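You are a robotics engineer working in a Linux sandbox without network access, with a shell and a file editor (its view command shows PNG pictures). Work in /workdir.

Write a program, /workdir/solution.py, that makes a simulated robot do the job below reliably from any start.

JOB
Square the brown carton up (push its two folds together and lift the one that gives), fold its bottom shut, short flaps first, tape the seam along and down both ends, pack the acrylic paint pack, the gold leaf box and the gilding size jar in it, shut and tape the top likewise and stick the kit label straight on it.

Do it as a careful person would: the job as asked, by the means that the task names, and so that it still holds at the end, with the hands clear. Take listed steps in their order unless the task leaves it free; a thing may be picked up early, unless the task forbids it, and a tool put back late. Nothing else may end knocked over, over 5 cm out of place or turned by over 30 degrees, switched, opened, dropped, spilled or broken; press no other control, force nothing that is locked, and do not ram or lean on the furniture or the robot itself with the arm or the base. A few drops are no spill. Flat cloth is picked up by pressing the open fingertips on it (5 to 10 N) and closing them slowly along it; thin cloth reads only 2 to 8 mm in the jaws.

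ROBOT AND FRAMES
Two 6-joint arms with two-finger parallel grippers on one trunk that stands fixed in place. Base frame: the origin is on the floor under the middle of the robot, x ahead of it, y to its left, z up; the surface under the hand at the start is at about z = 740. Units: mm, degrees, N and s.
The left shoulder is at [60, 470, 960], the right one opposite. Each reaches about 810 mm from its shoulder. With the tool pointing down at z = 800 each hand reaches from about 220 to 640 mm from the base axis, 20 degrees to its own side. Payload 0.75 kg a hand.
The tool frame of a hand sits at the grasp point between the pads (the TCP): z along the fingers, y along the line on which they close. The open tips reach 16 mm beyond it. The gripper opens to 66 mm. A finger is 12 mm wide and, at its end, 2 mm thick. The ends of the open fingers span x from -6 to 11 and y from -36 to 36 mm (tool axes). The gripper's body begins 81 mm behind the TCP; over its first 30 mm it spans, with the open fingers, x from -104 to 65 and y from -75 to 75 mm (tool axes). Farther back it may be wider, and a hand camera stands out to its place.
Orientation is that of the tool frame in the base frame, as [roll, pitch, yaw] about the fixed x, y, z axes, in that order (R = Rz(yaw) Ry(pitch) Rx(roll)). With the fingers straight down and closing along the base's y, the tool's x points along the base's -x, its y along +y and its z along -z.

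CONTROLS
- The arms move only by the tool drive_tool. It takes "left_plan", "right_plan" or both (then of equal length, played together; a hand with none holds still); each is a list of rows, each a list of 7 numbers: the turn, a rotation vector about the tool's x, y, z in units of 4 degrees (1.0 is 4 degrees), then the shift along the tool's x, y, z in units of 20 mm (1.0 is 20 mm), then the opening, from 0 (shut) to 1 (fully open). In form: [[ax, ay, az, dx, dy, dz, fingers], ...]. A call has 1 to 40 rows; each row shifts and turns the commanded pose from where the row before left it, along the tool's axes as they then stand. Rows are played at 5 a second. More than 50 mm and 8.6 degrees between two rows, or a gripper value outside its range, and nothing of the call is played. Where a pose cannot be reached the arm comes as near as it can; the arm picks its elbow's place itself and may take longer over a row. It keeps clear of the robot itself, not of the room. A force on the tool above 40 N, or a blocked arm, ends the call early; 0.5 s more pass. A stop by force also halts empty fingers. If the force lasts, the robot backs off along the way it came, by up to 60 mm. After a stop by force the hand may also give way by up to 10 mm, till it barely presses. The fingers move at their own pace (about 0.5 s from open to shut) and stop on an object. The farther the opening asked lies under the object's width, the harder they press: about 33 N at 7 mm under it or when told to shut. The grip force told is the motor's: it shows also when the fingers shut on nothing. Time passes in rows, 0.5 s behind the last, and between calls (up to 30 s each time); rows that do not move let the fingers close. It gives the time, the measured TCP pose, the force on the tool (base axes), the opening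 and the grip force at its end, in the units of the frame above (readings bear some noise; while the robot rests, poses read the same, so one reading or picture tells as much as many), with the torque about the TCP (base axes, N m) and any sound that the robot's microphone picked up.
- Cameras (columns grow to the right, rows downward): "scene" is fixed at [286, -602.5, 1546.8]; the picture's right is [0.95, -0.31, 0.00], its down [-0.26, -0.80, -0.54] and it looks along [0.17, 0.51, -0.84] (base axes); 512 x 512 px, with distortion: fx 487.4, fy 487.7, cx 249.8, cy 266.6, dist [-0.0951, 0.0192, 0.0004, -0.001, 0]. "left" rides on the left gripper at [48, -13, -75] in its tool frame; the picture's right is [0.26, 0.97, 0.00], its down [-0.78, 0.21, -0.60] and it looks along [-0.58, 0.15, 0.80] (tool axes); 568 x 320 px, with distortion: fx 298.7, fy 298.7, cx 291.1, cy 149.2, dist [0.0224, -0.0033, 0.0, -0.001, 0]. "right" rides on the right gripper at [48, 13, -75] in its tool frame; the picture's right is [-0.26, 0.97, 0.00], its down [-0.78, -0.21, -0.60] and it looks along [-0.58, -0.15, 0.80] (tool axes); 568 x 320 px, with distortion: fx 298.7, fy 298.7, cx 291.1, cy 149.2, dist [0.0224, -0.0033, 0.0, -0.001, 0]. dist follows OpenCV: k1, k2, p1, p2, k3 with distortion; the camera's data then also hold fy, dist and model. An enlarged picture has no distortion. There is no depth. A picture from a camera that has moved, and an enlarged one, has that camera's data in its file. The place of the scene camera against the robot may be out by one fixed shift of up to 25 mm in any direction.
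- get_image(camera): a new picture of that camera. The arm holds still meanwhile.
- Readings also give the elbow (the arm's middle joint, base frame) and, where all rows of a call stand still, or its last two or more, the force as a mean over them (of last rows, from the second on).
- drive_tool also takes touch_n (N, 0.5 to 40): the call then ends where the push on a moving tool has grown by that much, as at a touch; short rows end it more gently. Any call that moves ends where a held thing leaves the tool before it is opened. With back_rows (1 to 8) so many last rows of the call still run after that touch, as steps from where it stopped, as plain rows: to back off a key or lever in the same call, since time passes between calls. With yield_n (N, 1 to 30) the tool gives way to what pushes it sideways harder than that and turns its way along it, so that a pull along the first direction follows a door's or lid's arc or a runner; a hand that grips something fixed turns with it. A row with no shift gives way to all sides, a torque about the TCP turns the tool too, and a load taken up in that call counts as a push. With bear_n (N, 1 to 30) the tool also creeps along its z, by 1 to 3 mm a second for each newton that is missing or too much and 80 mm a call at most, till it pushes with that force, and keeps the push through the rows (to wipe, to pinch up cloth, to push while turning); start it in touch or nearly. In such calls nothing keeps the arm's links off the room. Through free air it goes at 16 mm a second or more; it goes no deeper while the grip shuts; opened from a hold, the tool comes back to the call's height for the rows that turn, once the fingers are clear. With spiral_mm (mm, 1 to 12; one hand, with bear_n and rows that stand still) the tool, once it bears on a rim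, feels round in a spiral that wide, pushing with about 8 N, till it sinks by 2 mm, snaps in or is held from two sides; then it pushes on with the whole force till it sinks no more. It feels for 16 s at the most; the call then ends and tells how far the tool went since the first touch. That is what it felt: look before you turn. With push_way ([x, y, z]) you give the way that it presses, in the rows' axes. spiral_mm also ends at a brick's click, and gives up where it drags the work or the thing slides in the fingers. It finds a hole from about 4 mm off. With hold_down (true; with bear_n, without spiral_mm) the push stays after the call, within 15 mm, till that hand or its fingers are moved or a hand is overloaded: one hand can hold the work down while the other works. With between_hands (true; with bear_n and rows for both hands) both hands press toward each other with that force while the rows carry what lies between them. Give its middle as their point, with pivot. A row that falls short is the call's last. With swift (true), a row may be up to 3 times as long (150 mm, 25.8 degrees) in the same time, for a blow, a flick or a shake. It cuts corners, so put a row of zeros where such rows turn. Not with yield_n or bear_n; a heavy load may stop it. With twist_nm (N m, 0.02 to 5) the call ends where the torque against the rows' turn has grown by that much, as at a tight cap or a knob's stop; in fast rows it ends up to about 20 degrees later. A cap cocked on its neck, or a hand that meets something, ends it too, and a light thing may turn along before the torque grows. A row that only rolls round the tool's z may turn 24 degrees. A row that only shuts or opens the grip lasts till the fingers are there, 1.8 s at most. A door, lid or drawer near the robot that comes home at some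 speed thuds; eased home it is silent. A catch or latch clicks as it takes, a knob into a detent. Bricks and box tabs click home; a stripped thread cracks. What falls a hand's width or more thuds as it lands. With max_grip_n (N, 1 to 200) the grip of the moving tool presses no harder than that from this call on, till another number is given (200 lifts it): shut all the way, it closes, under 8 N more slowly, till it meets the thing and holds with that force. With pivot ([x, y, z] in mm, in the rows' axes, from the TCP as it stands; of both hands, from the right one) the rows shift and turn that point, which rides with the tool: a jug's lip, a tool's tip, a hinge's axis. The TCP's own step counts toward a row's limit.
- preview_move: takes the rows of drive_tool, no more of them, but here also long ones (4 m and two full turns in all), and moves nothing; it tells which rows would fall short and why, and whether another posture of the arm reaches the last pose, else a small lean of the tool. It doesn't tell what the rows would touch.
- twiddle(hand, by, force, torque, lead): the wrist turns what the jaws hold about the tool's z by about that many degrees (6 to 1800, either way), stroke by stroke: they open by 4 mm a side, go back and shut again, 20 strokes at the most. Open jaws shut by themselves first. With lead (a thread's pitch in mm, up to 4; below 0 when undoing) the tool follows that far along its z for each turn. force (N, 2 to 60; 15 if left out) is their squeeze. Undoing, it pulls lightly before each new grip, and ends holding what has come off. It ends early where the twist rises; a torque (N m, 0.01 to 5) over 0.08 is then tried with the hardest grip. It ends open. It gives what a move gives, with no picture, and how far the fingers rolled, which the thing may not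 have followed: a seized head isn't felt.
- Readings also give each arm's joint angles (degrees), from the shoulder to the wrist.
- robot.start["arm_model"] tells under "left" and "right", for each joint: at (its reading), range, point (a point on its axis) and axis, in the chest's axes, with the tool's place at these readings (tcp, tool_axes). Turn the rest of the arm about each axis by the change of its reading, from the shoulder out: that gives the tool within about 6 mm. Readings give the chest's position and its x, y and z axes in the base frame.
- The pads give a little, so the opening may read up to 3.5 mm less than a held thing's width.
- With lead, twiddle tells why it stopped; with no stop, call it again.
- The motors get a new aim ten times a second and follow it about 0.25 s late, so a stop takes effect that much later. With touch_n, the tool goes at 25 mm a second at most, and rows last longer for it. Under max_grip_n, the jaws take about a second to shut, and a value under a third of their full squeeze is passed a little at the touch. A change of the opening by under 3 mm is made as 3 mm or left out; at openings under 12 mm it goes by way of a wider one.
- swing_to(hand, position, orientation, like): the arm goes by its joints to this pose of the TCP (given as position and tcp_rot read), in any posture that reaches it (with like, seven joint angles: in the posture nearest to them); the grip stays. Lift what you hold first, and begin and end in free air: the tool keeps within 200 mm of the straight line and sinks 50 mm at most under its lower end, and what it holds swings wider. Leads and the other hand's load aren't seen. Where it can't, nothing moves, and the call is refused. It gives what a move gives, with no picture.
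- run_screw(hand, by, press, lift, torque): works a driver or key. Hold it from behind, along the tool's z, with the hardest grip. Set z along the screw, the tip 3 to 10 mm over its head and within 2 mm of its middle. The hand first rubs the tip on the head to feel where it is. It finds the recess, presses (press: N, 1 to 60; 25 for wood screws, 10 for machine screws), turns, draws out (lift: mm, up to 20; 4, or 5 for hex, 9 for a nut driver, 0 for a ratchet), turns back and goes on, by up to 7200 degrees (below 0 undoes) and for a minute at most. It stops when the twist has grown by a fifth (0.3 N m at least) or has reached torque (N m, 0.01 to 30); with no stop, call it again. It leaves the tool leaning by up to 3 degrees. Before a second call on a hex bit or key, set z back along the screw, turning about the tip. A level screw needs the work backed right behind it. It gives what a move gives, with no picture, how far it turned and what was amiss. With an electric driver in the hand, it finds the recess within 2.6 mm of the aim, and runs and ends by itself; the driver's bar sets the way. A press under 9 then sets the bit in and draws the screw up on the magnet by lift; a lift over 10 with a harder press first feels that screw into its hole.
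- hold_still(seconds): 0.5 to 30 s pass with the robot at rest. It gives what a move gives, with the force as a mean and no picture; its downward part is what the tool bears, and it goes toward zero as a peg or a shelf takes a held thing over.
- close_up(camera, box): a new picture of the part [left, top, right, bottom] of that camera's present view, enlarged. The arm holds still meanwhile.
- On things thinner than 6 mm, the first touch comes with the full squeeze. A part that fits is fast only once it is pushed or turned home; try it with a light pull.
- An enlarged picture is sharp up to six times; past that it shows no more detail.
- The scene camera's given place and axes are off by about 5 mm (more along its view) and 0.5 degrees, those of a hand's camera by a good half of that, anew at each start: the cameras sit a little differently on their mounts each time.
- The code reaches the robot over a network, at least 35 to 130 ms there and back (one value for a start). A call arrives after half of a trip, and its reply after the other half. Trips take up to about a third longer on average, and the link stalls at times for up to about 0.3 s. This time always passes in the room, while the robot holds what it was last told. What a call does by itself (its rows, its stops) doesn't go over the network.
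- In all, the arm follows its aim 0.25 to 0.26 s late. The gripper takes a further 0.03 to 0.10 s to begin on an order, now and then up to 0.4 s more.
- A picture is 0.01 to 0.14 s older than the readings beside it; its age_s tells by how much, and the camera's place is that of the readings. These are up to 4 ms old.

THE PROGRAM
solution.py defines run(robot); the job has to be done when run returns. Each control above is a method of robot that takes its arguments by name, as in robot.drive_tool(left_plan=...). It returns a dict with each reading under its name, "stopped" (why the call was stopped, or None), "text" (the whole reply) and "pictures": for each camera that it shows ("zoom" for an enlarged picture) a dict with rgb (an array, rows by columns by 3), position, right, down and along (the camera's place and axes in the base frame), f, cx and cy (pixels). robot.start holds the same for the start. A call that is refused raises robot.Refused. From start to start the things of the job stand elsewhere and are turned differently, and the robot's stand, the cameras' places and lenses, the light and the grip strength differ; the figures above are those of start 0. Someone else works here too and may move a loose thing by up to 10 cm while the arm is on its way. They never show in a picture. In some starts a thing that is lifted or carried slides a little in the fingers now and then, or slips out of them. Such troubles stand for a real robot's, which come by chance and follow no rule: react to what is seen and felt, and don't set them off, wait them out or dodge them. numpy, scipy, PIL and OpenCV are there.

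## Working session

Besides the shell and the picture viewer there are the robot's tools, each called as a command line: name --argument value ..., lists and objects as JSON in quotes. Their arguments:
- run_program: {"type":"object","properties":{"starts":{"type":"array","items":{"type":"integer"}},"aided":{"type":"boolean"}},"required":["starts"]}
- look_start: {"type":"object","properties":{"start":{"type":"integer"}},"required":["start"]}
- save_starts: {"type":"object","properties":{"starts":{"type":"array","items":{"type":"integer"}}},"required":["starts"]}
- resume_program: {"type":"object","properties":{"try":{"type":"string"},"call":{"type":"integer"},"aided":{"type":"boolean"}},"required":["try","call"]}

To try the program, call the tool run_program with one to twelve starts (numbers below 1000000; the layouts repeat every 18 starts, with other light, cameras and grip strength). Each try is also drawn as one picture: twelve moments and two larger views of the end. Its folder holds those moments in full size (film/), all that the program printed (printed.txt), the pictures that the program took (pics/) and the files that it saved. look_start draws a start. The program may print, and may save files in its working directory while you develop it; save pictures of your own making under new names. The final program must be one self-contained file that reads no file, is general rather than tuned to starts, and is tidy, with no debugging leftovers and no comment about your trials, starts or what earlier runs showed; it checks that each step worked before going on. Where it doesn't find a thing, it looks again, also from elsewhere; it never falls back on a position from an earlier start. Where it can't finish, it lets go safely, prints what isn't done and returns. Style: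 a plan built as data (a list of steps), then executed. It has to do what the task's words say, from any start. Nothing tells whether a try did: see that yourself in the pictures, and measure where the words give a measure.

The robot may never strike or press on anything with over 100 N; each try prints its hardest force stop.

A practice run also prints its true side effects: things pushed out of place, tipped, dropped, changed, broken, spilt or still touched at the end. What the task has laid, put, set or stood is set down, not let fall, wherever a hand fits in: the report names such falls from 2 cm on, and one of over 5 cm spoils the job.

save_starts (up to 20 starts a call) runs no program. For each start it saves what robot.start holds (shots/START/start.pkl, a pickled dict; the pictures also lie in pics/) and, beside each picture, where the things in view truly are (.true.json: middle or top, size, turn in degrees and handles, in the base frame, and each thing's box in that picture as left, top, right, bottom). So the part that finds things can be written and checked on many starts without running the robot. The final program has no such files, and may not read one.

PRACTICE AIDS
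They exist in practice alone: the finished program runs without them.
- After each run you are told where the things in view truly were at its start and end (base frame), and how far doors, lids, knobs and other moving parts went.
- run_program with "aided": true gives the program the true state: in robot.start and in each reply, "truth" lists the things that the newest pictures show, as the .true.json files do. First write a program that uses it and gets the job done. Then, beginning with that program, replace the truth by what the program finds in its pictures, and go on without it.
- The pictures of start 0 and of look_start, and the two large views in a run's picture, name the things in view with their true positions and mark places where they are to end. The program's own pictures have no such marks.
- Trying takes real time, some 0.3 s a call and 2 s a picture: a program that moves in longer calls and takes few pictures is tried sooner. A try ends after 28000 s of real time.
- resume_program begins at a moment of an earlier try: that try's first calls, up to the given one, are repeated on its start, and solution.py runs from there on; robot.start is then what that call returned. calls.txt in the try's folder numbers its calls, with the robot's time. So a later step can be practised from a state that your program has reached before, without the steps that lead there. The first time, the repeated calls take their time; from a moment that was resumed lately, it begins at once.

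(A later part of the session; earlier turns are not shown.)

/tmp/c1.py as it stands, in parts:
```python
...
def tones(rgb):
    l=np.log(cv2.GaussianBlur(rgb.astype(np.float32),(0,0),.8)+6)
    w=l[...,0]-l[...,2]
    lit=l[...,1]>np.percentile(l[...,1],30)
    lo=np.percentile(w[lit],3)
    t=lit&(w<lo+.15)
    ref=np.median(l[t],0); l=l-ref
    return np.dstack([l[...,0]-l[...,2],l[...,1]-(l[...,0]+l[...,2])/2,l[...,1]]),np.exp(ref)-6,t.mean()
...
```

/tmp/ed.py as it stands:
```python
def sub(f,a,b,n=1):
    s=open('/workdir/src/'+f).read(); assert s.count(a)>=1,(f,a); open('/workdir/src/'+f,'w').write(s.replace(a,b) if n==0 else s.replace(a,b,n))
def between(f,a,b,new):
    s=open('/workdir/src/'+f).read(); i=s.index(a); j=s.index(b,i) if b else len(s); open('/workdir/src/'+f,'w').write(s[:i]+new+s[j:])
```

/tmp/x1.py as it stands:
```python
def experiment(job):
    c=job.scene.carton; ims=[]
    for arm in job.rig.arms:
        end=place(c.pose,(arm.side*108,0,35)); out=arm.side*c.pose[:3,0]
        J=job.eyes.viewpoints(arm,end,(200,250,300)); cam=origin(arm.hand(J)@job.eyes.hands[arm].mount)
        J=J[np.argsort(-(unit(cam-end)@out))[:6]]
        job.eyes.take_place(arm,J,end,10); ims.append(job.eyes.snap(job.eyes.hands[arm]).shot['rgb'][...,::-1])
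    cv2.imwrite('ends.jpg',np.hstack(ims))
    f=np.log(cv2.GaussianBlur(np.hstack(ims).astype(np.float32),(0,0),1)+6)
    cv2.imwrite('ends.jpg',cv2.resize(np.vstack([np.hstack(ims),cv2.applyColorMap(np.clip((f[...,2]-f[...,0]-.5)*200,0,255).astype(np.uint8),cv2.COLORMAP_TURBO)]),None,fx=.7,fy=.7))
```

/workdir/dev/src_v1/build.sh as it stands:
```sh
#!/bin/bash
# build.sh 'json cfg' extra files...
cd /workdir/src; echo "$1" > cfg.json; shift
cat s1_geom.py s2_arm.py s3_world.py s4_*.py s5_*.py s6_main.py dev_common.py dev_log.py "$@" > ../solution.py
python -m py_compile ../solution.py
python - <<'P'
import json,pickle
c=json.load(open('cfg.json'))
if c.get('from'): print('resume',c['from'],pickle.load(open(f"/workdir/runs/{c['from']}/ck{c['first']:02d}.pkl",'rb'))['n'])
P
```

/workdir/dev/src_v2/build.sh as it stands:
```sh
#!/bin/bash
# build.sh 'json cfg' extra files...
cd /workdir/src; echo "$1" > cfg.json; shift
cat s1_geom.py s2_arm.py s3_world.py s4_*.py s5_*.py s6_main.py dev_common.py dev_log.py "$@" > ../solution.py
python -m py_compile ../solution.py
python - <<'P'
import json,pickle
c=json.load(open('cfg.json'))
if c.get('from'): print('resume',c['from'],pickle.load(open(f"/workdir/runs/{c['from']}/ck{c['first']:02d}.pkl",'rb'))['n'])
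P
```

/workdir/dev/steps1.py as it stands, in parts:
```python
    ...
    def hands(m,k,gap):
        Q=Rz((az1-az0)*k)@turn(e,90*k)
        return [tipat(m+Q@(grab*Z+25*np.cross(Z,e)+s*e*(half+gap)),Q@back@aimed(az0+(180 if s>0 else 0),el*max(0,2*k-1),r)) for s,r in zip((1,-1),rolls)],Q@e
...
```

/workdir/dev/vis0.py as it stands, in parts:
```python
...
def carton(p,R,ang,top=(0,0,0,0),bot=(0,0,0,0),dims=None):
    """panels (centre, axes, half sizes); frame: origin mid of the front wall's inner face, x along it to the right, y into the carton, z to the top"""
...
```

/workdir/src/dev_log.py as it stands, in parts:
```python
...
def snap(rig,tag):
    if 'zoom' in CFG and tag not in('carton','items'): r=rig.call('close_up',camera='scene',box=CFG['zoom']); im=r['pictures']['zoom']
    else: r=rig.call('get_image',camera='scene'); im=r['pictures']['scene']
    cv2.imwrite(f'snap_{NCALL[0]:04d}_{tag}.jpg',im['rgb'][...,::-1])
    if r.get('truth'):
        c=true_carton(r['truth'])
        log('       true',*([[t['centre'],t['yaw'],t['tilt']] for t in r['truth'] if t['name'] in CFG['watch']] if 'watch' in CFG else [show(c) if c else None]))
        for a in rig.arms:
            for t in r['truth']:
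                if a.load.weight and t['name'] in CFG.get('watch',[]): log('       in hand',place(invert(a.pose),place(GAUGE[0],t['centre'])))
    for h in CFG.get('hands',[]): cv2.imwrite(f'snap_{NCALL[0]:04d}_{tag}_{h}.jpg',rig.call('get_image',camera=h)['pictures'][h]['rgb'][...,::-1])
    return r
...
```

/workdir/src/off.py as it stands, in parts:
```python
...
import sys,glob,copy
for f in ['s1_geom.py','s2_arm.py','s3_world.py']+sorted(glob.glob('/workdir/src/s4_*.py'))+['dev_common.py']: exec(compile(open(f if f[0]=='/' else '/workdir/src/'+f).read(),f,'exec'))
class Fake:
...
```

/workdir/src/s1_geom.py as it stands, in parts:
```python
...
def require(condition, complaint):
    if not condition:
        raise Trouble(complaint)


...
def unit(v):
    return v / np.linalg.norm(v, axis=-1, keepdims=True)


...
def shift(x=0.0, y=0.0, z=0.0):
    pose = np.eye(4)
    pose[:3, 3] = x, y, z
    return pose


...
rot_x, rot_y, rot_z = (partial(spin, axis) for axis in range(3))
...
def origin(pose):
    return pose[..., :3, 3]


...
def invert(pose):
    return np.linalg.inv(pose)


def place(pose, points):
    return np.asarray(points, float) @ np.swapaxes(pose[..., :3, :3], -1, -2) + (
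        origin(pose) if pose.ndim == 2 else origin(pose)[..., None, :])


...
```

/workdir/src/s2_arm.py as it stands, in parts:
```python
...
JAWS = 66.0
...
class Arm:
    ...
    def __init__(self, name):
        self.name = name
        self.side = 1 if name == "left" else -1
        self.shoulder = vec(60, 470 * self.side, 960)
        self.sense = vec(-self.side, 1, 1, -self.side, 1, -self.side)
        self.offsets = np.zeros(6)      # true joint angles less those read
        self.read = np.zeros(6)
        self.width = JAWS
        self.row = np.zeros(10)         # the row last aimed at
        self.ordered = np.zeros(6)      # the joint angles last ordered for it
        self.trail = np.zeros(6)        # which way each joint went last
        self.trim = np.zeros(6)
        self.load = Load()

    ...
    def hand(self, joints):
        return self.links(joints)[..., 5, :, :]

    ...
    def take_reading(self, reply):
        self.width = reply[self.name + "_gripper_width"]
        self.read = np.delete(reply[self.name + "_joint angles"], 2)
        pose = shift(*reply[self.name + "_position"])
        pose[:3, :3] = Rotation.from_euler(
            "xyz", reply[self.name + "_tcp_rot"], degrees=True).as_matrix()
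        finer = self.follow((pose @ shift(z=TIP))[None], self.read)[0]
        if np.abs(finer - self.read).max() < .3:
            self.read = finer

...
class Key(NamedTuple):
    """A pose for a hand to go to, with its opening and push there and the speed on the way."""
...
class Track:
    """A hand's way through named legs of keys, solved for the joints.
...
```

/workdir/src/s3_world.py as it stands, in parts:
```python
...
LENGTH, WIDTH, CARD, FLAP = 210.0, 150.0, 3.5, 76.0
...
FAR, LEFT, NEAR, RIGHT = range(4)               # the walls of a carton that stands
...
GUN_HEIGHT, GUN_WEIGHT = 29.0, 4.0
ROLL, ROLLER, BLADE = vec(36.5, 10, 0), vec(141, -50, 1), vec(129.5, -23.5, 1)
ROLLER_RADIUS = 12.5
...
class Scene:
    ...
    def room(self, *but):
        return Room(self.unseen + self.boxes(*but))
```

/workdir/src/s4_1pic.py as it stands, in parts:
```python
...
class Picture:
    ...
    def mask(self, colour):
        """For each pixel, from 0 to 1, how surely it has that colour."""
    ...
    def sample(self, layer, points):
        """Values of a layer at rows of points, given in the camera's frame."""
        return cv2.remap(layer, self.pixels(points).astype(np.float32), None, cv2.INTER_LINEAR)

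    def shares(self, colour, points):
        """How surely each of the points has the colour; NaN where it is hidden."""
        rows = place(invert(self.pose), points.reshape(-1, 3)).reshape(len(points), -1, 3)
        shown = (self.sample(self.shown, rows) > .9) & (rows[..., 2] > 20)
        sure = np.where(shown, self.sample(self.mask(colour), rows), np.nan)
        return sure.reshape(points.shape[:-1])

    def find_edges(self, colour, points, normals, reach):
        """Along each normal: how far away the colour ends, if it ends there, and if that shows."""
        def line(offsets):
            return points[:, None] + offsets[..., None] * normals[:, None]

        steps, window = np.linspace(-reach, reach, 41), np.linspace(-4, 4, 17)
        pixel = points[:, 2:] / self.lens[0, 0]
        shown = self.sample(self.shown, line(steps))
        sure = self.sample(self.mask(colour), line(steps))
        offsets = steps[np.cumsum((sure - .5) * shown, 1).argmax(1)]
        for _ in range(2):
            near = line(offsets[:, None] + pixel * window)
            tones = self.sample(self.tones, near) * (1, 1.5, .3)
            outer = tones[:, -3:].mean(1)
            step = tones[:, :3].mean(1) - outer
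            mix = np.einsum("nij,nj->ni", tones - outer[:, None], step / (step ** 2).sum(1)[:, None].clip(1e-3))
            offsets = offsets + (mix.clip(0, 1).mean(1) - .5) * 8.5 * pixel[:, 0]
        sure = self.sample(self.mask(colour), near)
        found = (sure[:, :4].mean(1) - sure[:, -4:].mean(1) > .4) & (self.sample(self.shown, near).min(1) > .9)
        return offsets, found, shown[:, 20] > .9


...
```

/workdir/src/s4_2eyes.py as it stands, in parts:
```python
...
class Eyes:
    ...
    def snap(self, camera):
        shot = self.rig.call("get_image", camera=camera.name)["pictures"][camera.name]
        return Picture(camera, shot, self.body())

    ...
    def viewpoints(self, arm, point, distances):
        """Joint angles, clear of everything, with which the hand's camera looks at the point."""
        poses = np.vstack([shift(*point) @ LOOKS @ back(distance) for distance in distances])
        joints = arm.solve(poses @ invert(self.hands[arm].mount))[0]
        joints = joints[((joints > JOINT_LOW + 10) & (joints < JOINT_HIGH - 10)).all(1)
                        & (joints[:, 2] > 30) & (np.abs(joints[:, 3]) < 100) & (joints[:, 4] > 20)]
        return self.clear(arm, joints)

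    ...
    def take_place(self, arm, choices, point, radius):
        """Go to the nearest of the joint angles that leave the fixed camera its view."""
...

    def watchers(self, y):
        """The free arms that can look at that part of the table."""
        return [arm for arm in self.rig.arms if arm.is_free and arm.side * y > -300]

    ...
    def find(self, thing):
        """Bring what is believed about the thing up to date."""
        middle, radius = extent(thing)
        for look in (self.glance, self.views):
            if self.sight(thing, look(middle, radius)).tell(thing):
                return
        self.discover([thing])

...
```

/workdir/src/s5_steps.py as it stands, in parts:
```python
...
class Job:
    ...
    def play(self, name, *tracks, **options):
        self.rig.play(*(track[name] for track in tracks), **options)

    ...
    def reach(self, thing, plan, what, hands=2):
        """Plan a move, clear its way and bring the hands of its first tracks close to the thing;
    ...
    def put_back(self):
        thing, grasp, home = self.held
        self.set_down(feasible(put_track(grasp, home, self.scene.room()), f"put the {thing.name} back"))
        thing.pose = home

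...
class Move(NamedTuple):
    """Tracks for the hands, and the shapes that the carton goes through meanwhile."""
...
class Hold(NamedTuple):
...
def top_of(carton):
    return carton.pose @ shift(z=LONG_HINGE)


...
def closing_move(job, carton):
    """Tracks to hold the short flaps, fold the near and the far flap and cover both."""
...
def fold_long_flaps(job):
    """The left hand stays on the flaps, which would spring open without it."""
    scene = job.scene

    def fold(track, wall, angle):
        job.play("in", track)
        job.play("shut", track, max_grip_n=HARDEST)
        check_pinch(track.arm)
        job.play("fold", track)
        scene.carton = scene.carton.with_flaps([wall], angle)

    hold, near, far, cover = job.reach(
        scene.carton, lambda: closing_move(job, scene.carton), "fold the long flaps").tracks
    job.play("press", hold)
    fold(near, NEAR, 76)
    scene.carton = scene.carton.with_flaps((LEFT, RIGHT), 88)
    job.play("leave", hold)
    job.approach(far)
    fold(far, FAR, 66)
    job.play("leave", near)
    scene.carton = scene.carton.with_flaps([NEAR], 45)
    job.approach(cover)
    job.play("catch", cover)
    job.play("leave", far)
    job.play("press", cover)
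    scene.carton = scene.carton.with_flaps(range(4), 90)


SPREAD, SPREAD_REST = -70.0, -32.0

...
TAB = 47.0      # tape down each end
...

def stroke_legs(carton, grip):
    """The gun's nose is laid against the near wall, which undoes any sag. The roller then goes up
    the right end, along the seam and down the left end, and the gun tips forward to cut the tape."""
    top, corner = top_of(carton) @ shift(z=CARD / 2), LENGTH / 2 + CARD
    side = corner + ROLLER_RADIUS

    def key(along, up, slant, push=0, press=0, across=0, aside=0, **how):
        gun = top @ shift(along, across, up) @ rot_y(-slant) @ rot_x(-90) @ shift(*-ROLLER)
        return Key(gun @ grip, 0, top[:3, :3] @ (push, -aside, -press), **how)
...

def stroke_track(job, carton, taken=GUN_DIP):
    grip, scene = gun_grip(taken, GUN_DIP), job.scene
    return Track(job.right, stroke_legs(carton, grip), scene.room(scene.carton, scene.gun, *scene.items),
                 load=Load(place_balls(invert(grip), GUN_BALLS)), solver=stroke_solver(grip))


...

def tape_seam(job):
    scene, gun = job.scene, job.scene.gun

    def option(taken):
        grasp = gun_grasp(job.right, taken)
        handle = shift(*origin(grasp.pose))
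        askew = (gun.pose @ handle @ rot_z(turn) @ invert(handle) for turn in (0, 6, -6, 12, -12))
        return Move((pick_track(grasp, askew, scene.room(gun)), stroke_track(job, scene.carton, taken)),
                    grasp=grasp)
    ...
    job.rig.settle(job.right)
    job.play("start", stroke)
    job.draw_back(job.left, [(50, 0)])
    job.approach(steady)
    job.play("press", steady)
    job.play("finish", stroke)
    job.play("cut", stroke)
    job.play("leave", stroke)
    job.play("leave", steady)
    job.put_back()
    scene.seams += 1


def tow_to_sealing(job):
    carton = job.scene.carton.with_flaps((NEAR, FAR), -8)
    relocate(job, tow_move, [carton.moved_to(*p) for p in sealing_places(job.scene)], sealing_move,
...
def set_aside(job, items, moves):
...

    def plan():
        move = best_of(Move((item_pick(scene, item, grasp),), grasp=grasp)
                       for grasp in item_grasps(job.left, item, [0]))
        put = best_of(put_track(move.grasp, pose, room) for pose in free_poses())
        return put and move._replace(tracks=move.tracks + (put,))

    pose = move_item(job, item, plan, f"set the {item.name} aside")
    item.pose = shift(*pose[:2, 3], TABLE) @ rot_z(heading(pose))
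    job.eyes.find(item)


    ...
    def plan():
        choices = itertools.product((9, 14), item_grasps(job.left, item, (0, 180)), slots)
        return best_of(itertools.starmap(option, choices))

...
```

View /workdir/v/a.jpg

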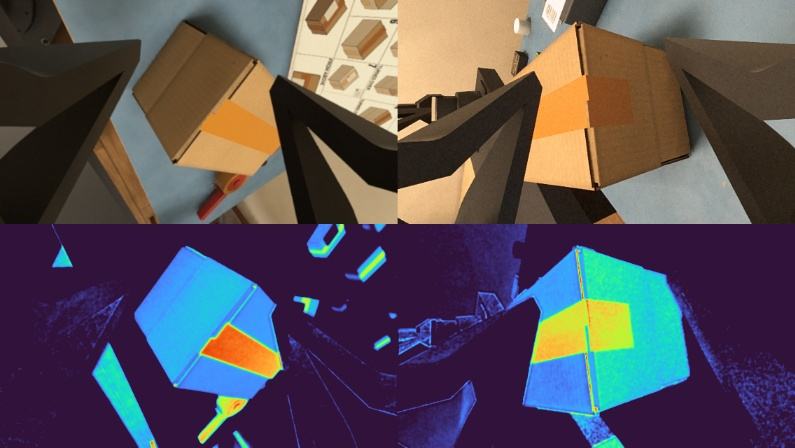

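```bash
cd /workdir/src; sed -i "s/\[t\['centre'\],t\['yaw'\],t\['tilt'\]\]/[t['centre'],t.get('yaw'),t.get('tilt')]/; s/if a.load.weight and t\['name'\] in CFG.get('watch',\[\])/if a.load.weight and t['name'] in CFG.get('watch',[]) and 'carton' not in t['name']/" dev_log.py
./build.sh '{"rec":1,"from":"068_start36","first":6,"upto":7,"setbacks":0,"snap":["finish","cut"],"split":["finish"],"chunk":2,"watch":["red tape gun","brown carton left wall"],"zoom":[180,100,400,320],"mute":["in","shut","near","open","lift","seat","round","away","down","leave"]}' /tmp/x1.py
```

```text
resume 068_start36 231
```

resume_program --try "068_start36" --call 231 --aided false

```text
start 36: the program ran to its end; ended at 685 s after 66 calls; force stops 0; side effects: none; picture: runs/073_start36/film.png
truly, at the start (base frame, mm): brown carton middle [408.0, -153.0, 742.0], turned -72.0 degrees; acrylic paint pack middle [326.0, 235.0, 754.0], turned -7.0 degrees; brown carton inside top [366.0, -167.0, 818.0], turned -72.0 degrees; gold leaf box middle [314.0, 109.0, 756.0], turned 82.0 degrees; gilding size jar middle [406.0, 82.0, 760.0], turned -163.0 degrees; kit label middle [539.0, 113.0, 815.0], turned -102.0 degrees; brown carton left bottom flap middle [318.0, -151.0, 748.0], turned to 0.0 degrees (shut 90.0, open 0.0); brown carton front bottom flap middle [324.0, -181.0, 742.0], turned to 0.0 degrees (shut 90.0, open 0.0); brown carton left wall middle [399.0, -125.0, 748.0], turned to 2.0 degrees (shut 90.0, open 0.0); brown carton left top flap middle [480.0, -98.0, 748.0], turned to 0.0 degrees (shut 90.0, open 0.0); brown carton front top flap middle [493.0, -126.0, 742.0], turned to 0.0 degrees (shut 90.0, open 0.0); brown carton back bottom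 flap middle [370.0, -323.0, 751.0], turned to 0.0 degrees (shut 90.0, open 0.0); brown carton back wall middle [455.0, -296.0, 751.0], turned to 178.0 degrees (shut 90.0, open 0.0); brown carton back top flap middle [539.0, -268.0, 751.0], turned to 0.0 degrees (shut 90.0, open 0.0); label feeder middle [564.0, 108.0, 777.0], turned -102.0 degrees
truly, at the end (base frame, mm): brown carton middle [309.0, -152.0, 866.0], turned -59.0 degrees; acrylic paint pack middle [326.0, 235.0, 754.0], turned -7.0 degrees; brown carton inside top [375.0, -113.0, 911.0], turned -59.0 degrees; gold leaf box middle [287.0, 386.0, 756.0], turned 180.0 degrees; gilding size jar middle [413.0, 411.0, 761.0], turned -163.0 degrees; kit label middle [539.0, 113.0, 815.0], turned -102.0 degrees; brown carton right bottom flap middle [413.0, -174.0, 913.0], turned to 90.0 degrees (shut 90.0, open 0.0); brown carton right wall middle [431.0, -208.0, 866.0], turned to 87.4 degrees (shut 90.0, open 0.0); brown carton left bottom flap middle [340.0, -58.0, 913.0], turned to 90.0 degrees (shut 90.0, open 0.0); brown carton left wall middle [322.0, -24.0, 866.0], turned to 87.4 degrees (shut 90.0, open 0.0); brown carton back bottom flap middle [411.0, -99.0, 917.0], turned to 90.3 degrees (shut 90.0, open 0.0); brown carton front bottom flap middle [342.0, -133.0, 917.0], turned to 90.2 degrees (shut 90.0, open 0.0); brown carton right top flap middle [431.0, -208.0, 782.0], turned to 0.0 degrees (shut 90.0, open 0.0); brown carton back wall middle [444.0, -79.0, 866.0], turned to 92.6 degrees (shut 90.0, open 0.0); brown carton left top flap middle [322.0, -24.0, 782.0], turned to -0.0 degrees (shut 90.0, open 0.0); brown carton back top flap middle [443.0, -80.0, 778.0], turned to 1.6 degrees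 (shut 90.0, open 0.0)
truly, parts that move: brown carton left bottom flap turns from 90 (shut) to 0 (open) degrees: 0 at the start, 0 to 90 on the way, 90 at the end; brown carton front bottom flap turns from 90 (shut) to 0 (open) degrees: 0 at the start, 0 to 90.3 on the way, 90.2 at the end; brown carton left wall turns from 90 (shut) to 0 (open) degrees: 2 at the start, 2 to 87.5 on the way, 87.4 at the end; brown carton left top flap turns from 90 (shut) to 0 (open) degrees: 0 at the start, 0 to 0 on the way, -0 at the end; brown carton front top flap turns from 90 (shut) to 0 (open) degrees: 0 at the start, -3.5 to 0 on the way, -0.6 at the end; brown carton back bottom flap turns from 90 (shut) to 0 (open) degrees: 0 at the start, 0 to 90.3 on the way, 90.3 at the end; brown carton back wall turns from 90 (shut) to 0 (open) degrees: 178 at the start, 92.5 to 178 on the way, 92.6 at the end; brown carton back top flap turns from 90 (shut) to 0 (open) degrees: 0 at the start, 0 to 4 on the way, 1.6 at the end
```

```bash
cd /workdir/runs; cut -c1-150 073*/log.txt | tail -n +4; cp 073*/ends.jpg ../v/a.jpg
```

```text
      heard: rip, rip, rip, rip, rip
      heard: rip
   257 start    r [ 407 -130 1101] e[ 2.6 -2.5  0.5] r0.7 F[-3 -7  0] w22.1
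   265 press    l [396 -40 925] e[-0.1  0.  -0.8] r0.3 F[ 2 -2 14] w0.0
      heard: rip, rip, rip
      heard: rip
   267 finish   r [ 301   55 1081] e[-1.4  0.8  0.9] r1.1 F[ -1 -15  -3] w22.0
   269 finish   r [ 274   99 1044] e[-2.5 -0.1 -6. ] r2.1 F[  0 -21  -7] w21.8
      heard: rip
   271 finish   r [ 276  104 1000] e[ 3.9 -3.1 -5.5] r2.3 F[-3  8 -3] w24.1
   273 finish   r [277 104 964] e[ 4.7 -3.2 -8.9] r2.5 F[-2 19 -4] w24.2
   275 cut      r [ 314   35 1035] e[ 3.1 -3.4 -1.9] r2.1 F[ 1 16 -1] w24.2
      heard: snap
     286 find None [320/373 d0.7 n32 p3] up [ 376.1 -116.9  866.5] az 120.3 tilt 0 sh 88 fl [90. 90. 90. 90.] [ 1.  1. -0.  0.]
end 297 real 167
```

View /workdir/v/a.jpg

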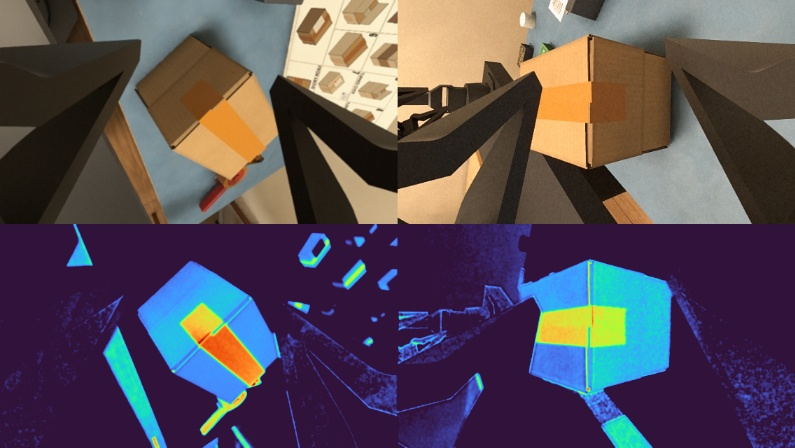

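```bash
cd /workdir/src; export OMP_NUM_THREADS=1 OPENBLAS_NUM_THREADS=1; cat > /tmp/e.py <<'E'
exec(open('/tmp/ed.py').read())
between('s4_1pic.py','    def shares(self','    def find_edges','''    def values(self, layer, points):
        """A layer's value at each of the points; NaN where it is hidden."""
        rows = place(invert(self.pose), points.reshape(-1, 3)).reshape(len(points), -1, 3)
        shown = (self.sample(self.shown, rows) > .9) & (rows[..., 2] > 20)
        return np.where(shown, self.sample(layer, rows), np.nan).reshape(points.shape[:-1])

    def shares(self, colour, points):
        return self.values(self.mask(colour), points)

    def warmth(self, points):
        return self.values(self.tones[..., 0].copy(), points)

''')
sub('s4_2eyes.py','''    def watchers(self''','''    def inspect(self, arm, point, outward):
        """Close pictures of the point from several places, all as nearly `outward` of it as can be."""
        choices = self.viewpoints(arm, point, (220, 270, 330))
        eyes = origin(arm.hand(choices) @ self.hands[arm].mount)
        ranked = choices[np.argsort(-unit(eyes - point) @ outward)]
        for group in np.array_split(ranked[:30], 3):
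            with suppress(NoWay):
                self.take_place(arm, group, point, 0)
                yield self.snap(self.hands[arm])

    def watchers(self''')
between('s5_steps.py','def stroke_legs','def stroke_track','''def stroke_legs(carton, grip, bite):
    """The gun's nose is laid against the near wall, which undoes any sag. The roller then goes up
    the right end, along the seam and down the left end, and the gun tips forward to cut the tape.

    The gun yields in the jaws, so the roller is aimed about `bite` deep into the ends.
    """
    top, corner = top_of(carton) @ shift(z=CARD / 2), LENGTH / 2 + CARD
    side = corner + ROLLER_RADIUS

    def key(along, up, slant, push=0, press=0, across=0, aside=0, **how):
        gun = top @ shift(along, across, up) @ rot_y(-slant) @ rot_x(-90) @ shift(*-ROLLER)
        return Key(gun @ grip, 0, top[:3, :3] @ (push, -aside, -press), **how)

    def seating(off, up=-20, along=-80, **how):
        return key(along, up, -85, across=WIDTH / 2 + CARD + GUN_HEIGHT + ROLLER[2] + off, **how)

    def cutting(slant, push=0, away=0):
        blade = (rot_y(-slant) @ rot_x(-90))[0, :3] @ (BLADE - ROLLER)
        return key(corner + max(ROLLER_RADIUS, -blade) + away, -TAB, slant, -push, pace=6)

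    rising, sinking = 1.3 * bite - side, side - .8 * bite
    return {
        "near": [seating(70, 30), seating(62)],
        "seat": [seating(0, aside=1, pace=6), seating(0, aside=1, rows=3)],
        "round": [seating(20), seating(20, along=-side - 35), key(-side - 35, -30, -85, across=40),
                  key(-side - 20, -TAB, -85)],
        "start": [key(-side, -TAB, -85, pace=6), key(rising, -TAB, -85, 8, rows=6),
                  key(rising, -6, -90, 8, pace=4)]
        + [key(along - corner, up, -90, push, press, rows=2) for along, up, push, press in (
            (0, 8, 3, 0), (1, 14, 2, 0), (3, 17, 1, 0), (6, 16, 0, 3), (11, 13, 0, 8))]
        + [key(0, ROLLER_RADIUS, -94, 0, 8, pace=8)],
        "finish": [key(30, ROLLER_RADIUS, -95, 2, 8, pace=8)]
        + [key(*point, pace=4) for point in (
            (corner - 4, ROLLER_RADIUS, -130, 2, 5), (corner + 8, 11, -136, 2, 4), (side + 6, 2, -142, 1, 2),
            (side + 4, -6, -146, 0, 2), (sinking, -12, -155, -7, 2), (sinking, -TAB, -155, -7, 2))],
        "cut": [cutting(slant, 7, sinking - side) for slant in range(-151, -111, 3)],
        "leave": [cutting(-112, away=40), key(side + 45, 20, -115)]}


''')
sub('s5_steps.py','''    return Track(job.right, stroke_legs(carton, grip), scene.room(scene.carton, scene.gun, *scene.items),
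''','''    bite = np.interp(job.right.strength, (24, 40), (12, 6)) + 3 * job.retries
    return Track(job.right, stroke_legs(carton, grip, bite), scene.room(scene.carton, scene.gun, *scene.items),
''')
sub('s2_arm.py','''        self.width = JAWS
''','''        self.width = JAWS
        self.strength = 0.0             # the hardest grip so far
''')
sub('s2_arm.py','''        self.read = np.delete(''','''        self.strength = max(self.strength, reply[self.name + "_grip_force"])
        self.read = np.delete(''')
sub('s5_steps.py','''    job.play("leave", steady)
    job.put_back()
    scene.seams += 1
''','''    job.put_back()
    job.play("leave", steady)
    job.eyes.find(scene.carton)
    require(all(tape_shows(job, arm) for arm in job.rig.arms), "the tape does not cover the seam and both ends")
    scene.seams += 1
''')
sub('s5_steps.py','''def tape_seam(job):''','''def tape_shows(job, arm):
    """Whether tape shows along the arm's half of the seam and down its end of the carton."""
    top, end = top_of(job.scene.carton), arm.side * (LENGTH / 2 + CARD)
    stations = [(end, -12), (end, -30)] + [(arm.side * along, CARD / 2) for along in (10, 50, 90)]
    points = place(top, [(x + dx, y + dy, z) for x, z in stations for y in (0, -52, 52)
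                         for dx, dy in ((0, -5), (0, 0), (0, 5))]).reshape(-1, 3, 3, 3)
    found = np.zeros(len(stations), bool)
    for picture in job.eyes.inspect(arm, place(top, (end, 0, -15)), top[:3, :3] @ (arm.side, 0, .7)):
        warmth = picture.warmth(points).mean(-1)
        found |= warmth[:, 0] > np.fmax(warmth[:, 1], warmth[:, 2]) + .12
        if found.all():
            return True
    return False


def tape_seam(job):''')
sub('s5_steps.py','(x + dx, y + dy, z) for x, z in stations for y in (0, -52, 52)\n                         for dx, dy in ((0, -5), (0, 0), (0, 5))]','(x, y + dy, z) for x, z in stations for y in (0, -52, 52)\n                         for dy in (-5, 0, 5)]')
between('s5_steps.py','    hold, near, far, cover = job.reach(','SPREAD, SPREAD_REST','''    def plan():
        hold, near, far, cover = closing_move(job, scene.carton).tracks
        return Move((cover,) if lean > 70 else (near, far, cover) if lean > 25 else (hold, near, far, cover))

    lean = scene.carton.flaps[0, [NEAR, FAR]].min()
    *hold, near, far, cover = job.reach(scene.carton, plan, "fold the long flaps").tracks
    PLACEHOLDER


''')
E
python /tmp/e.py; grep -n "PLACEHOLDER" s5_steps.py
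```

```text
560:    PLACEHOLDER
```

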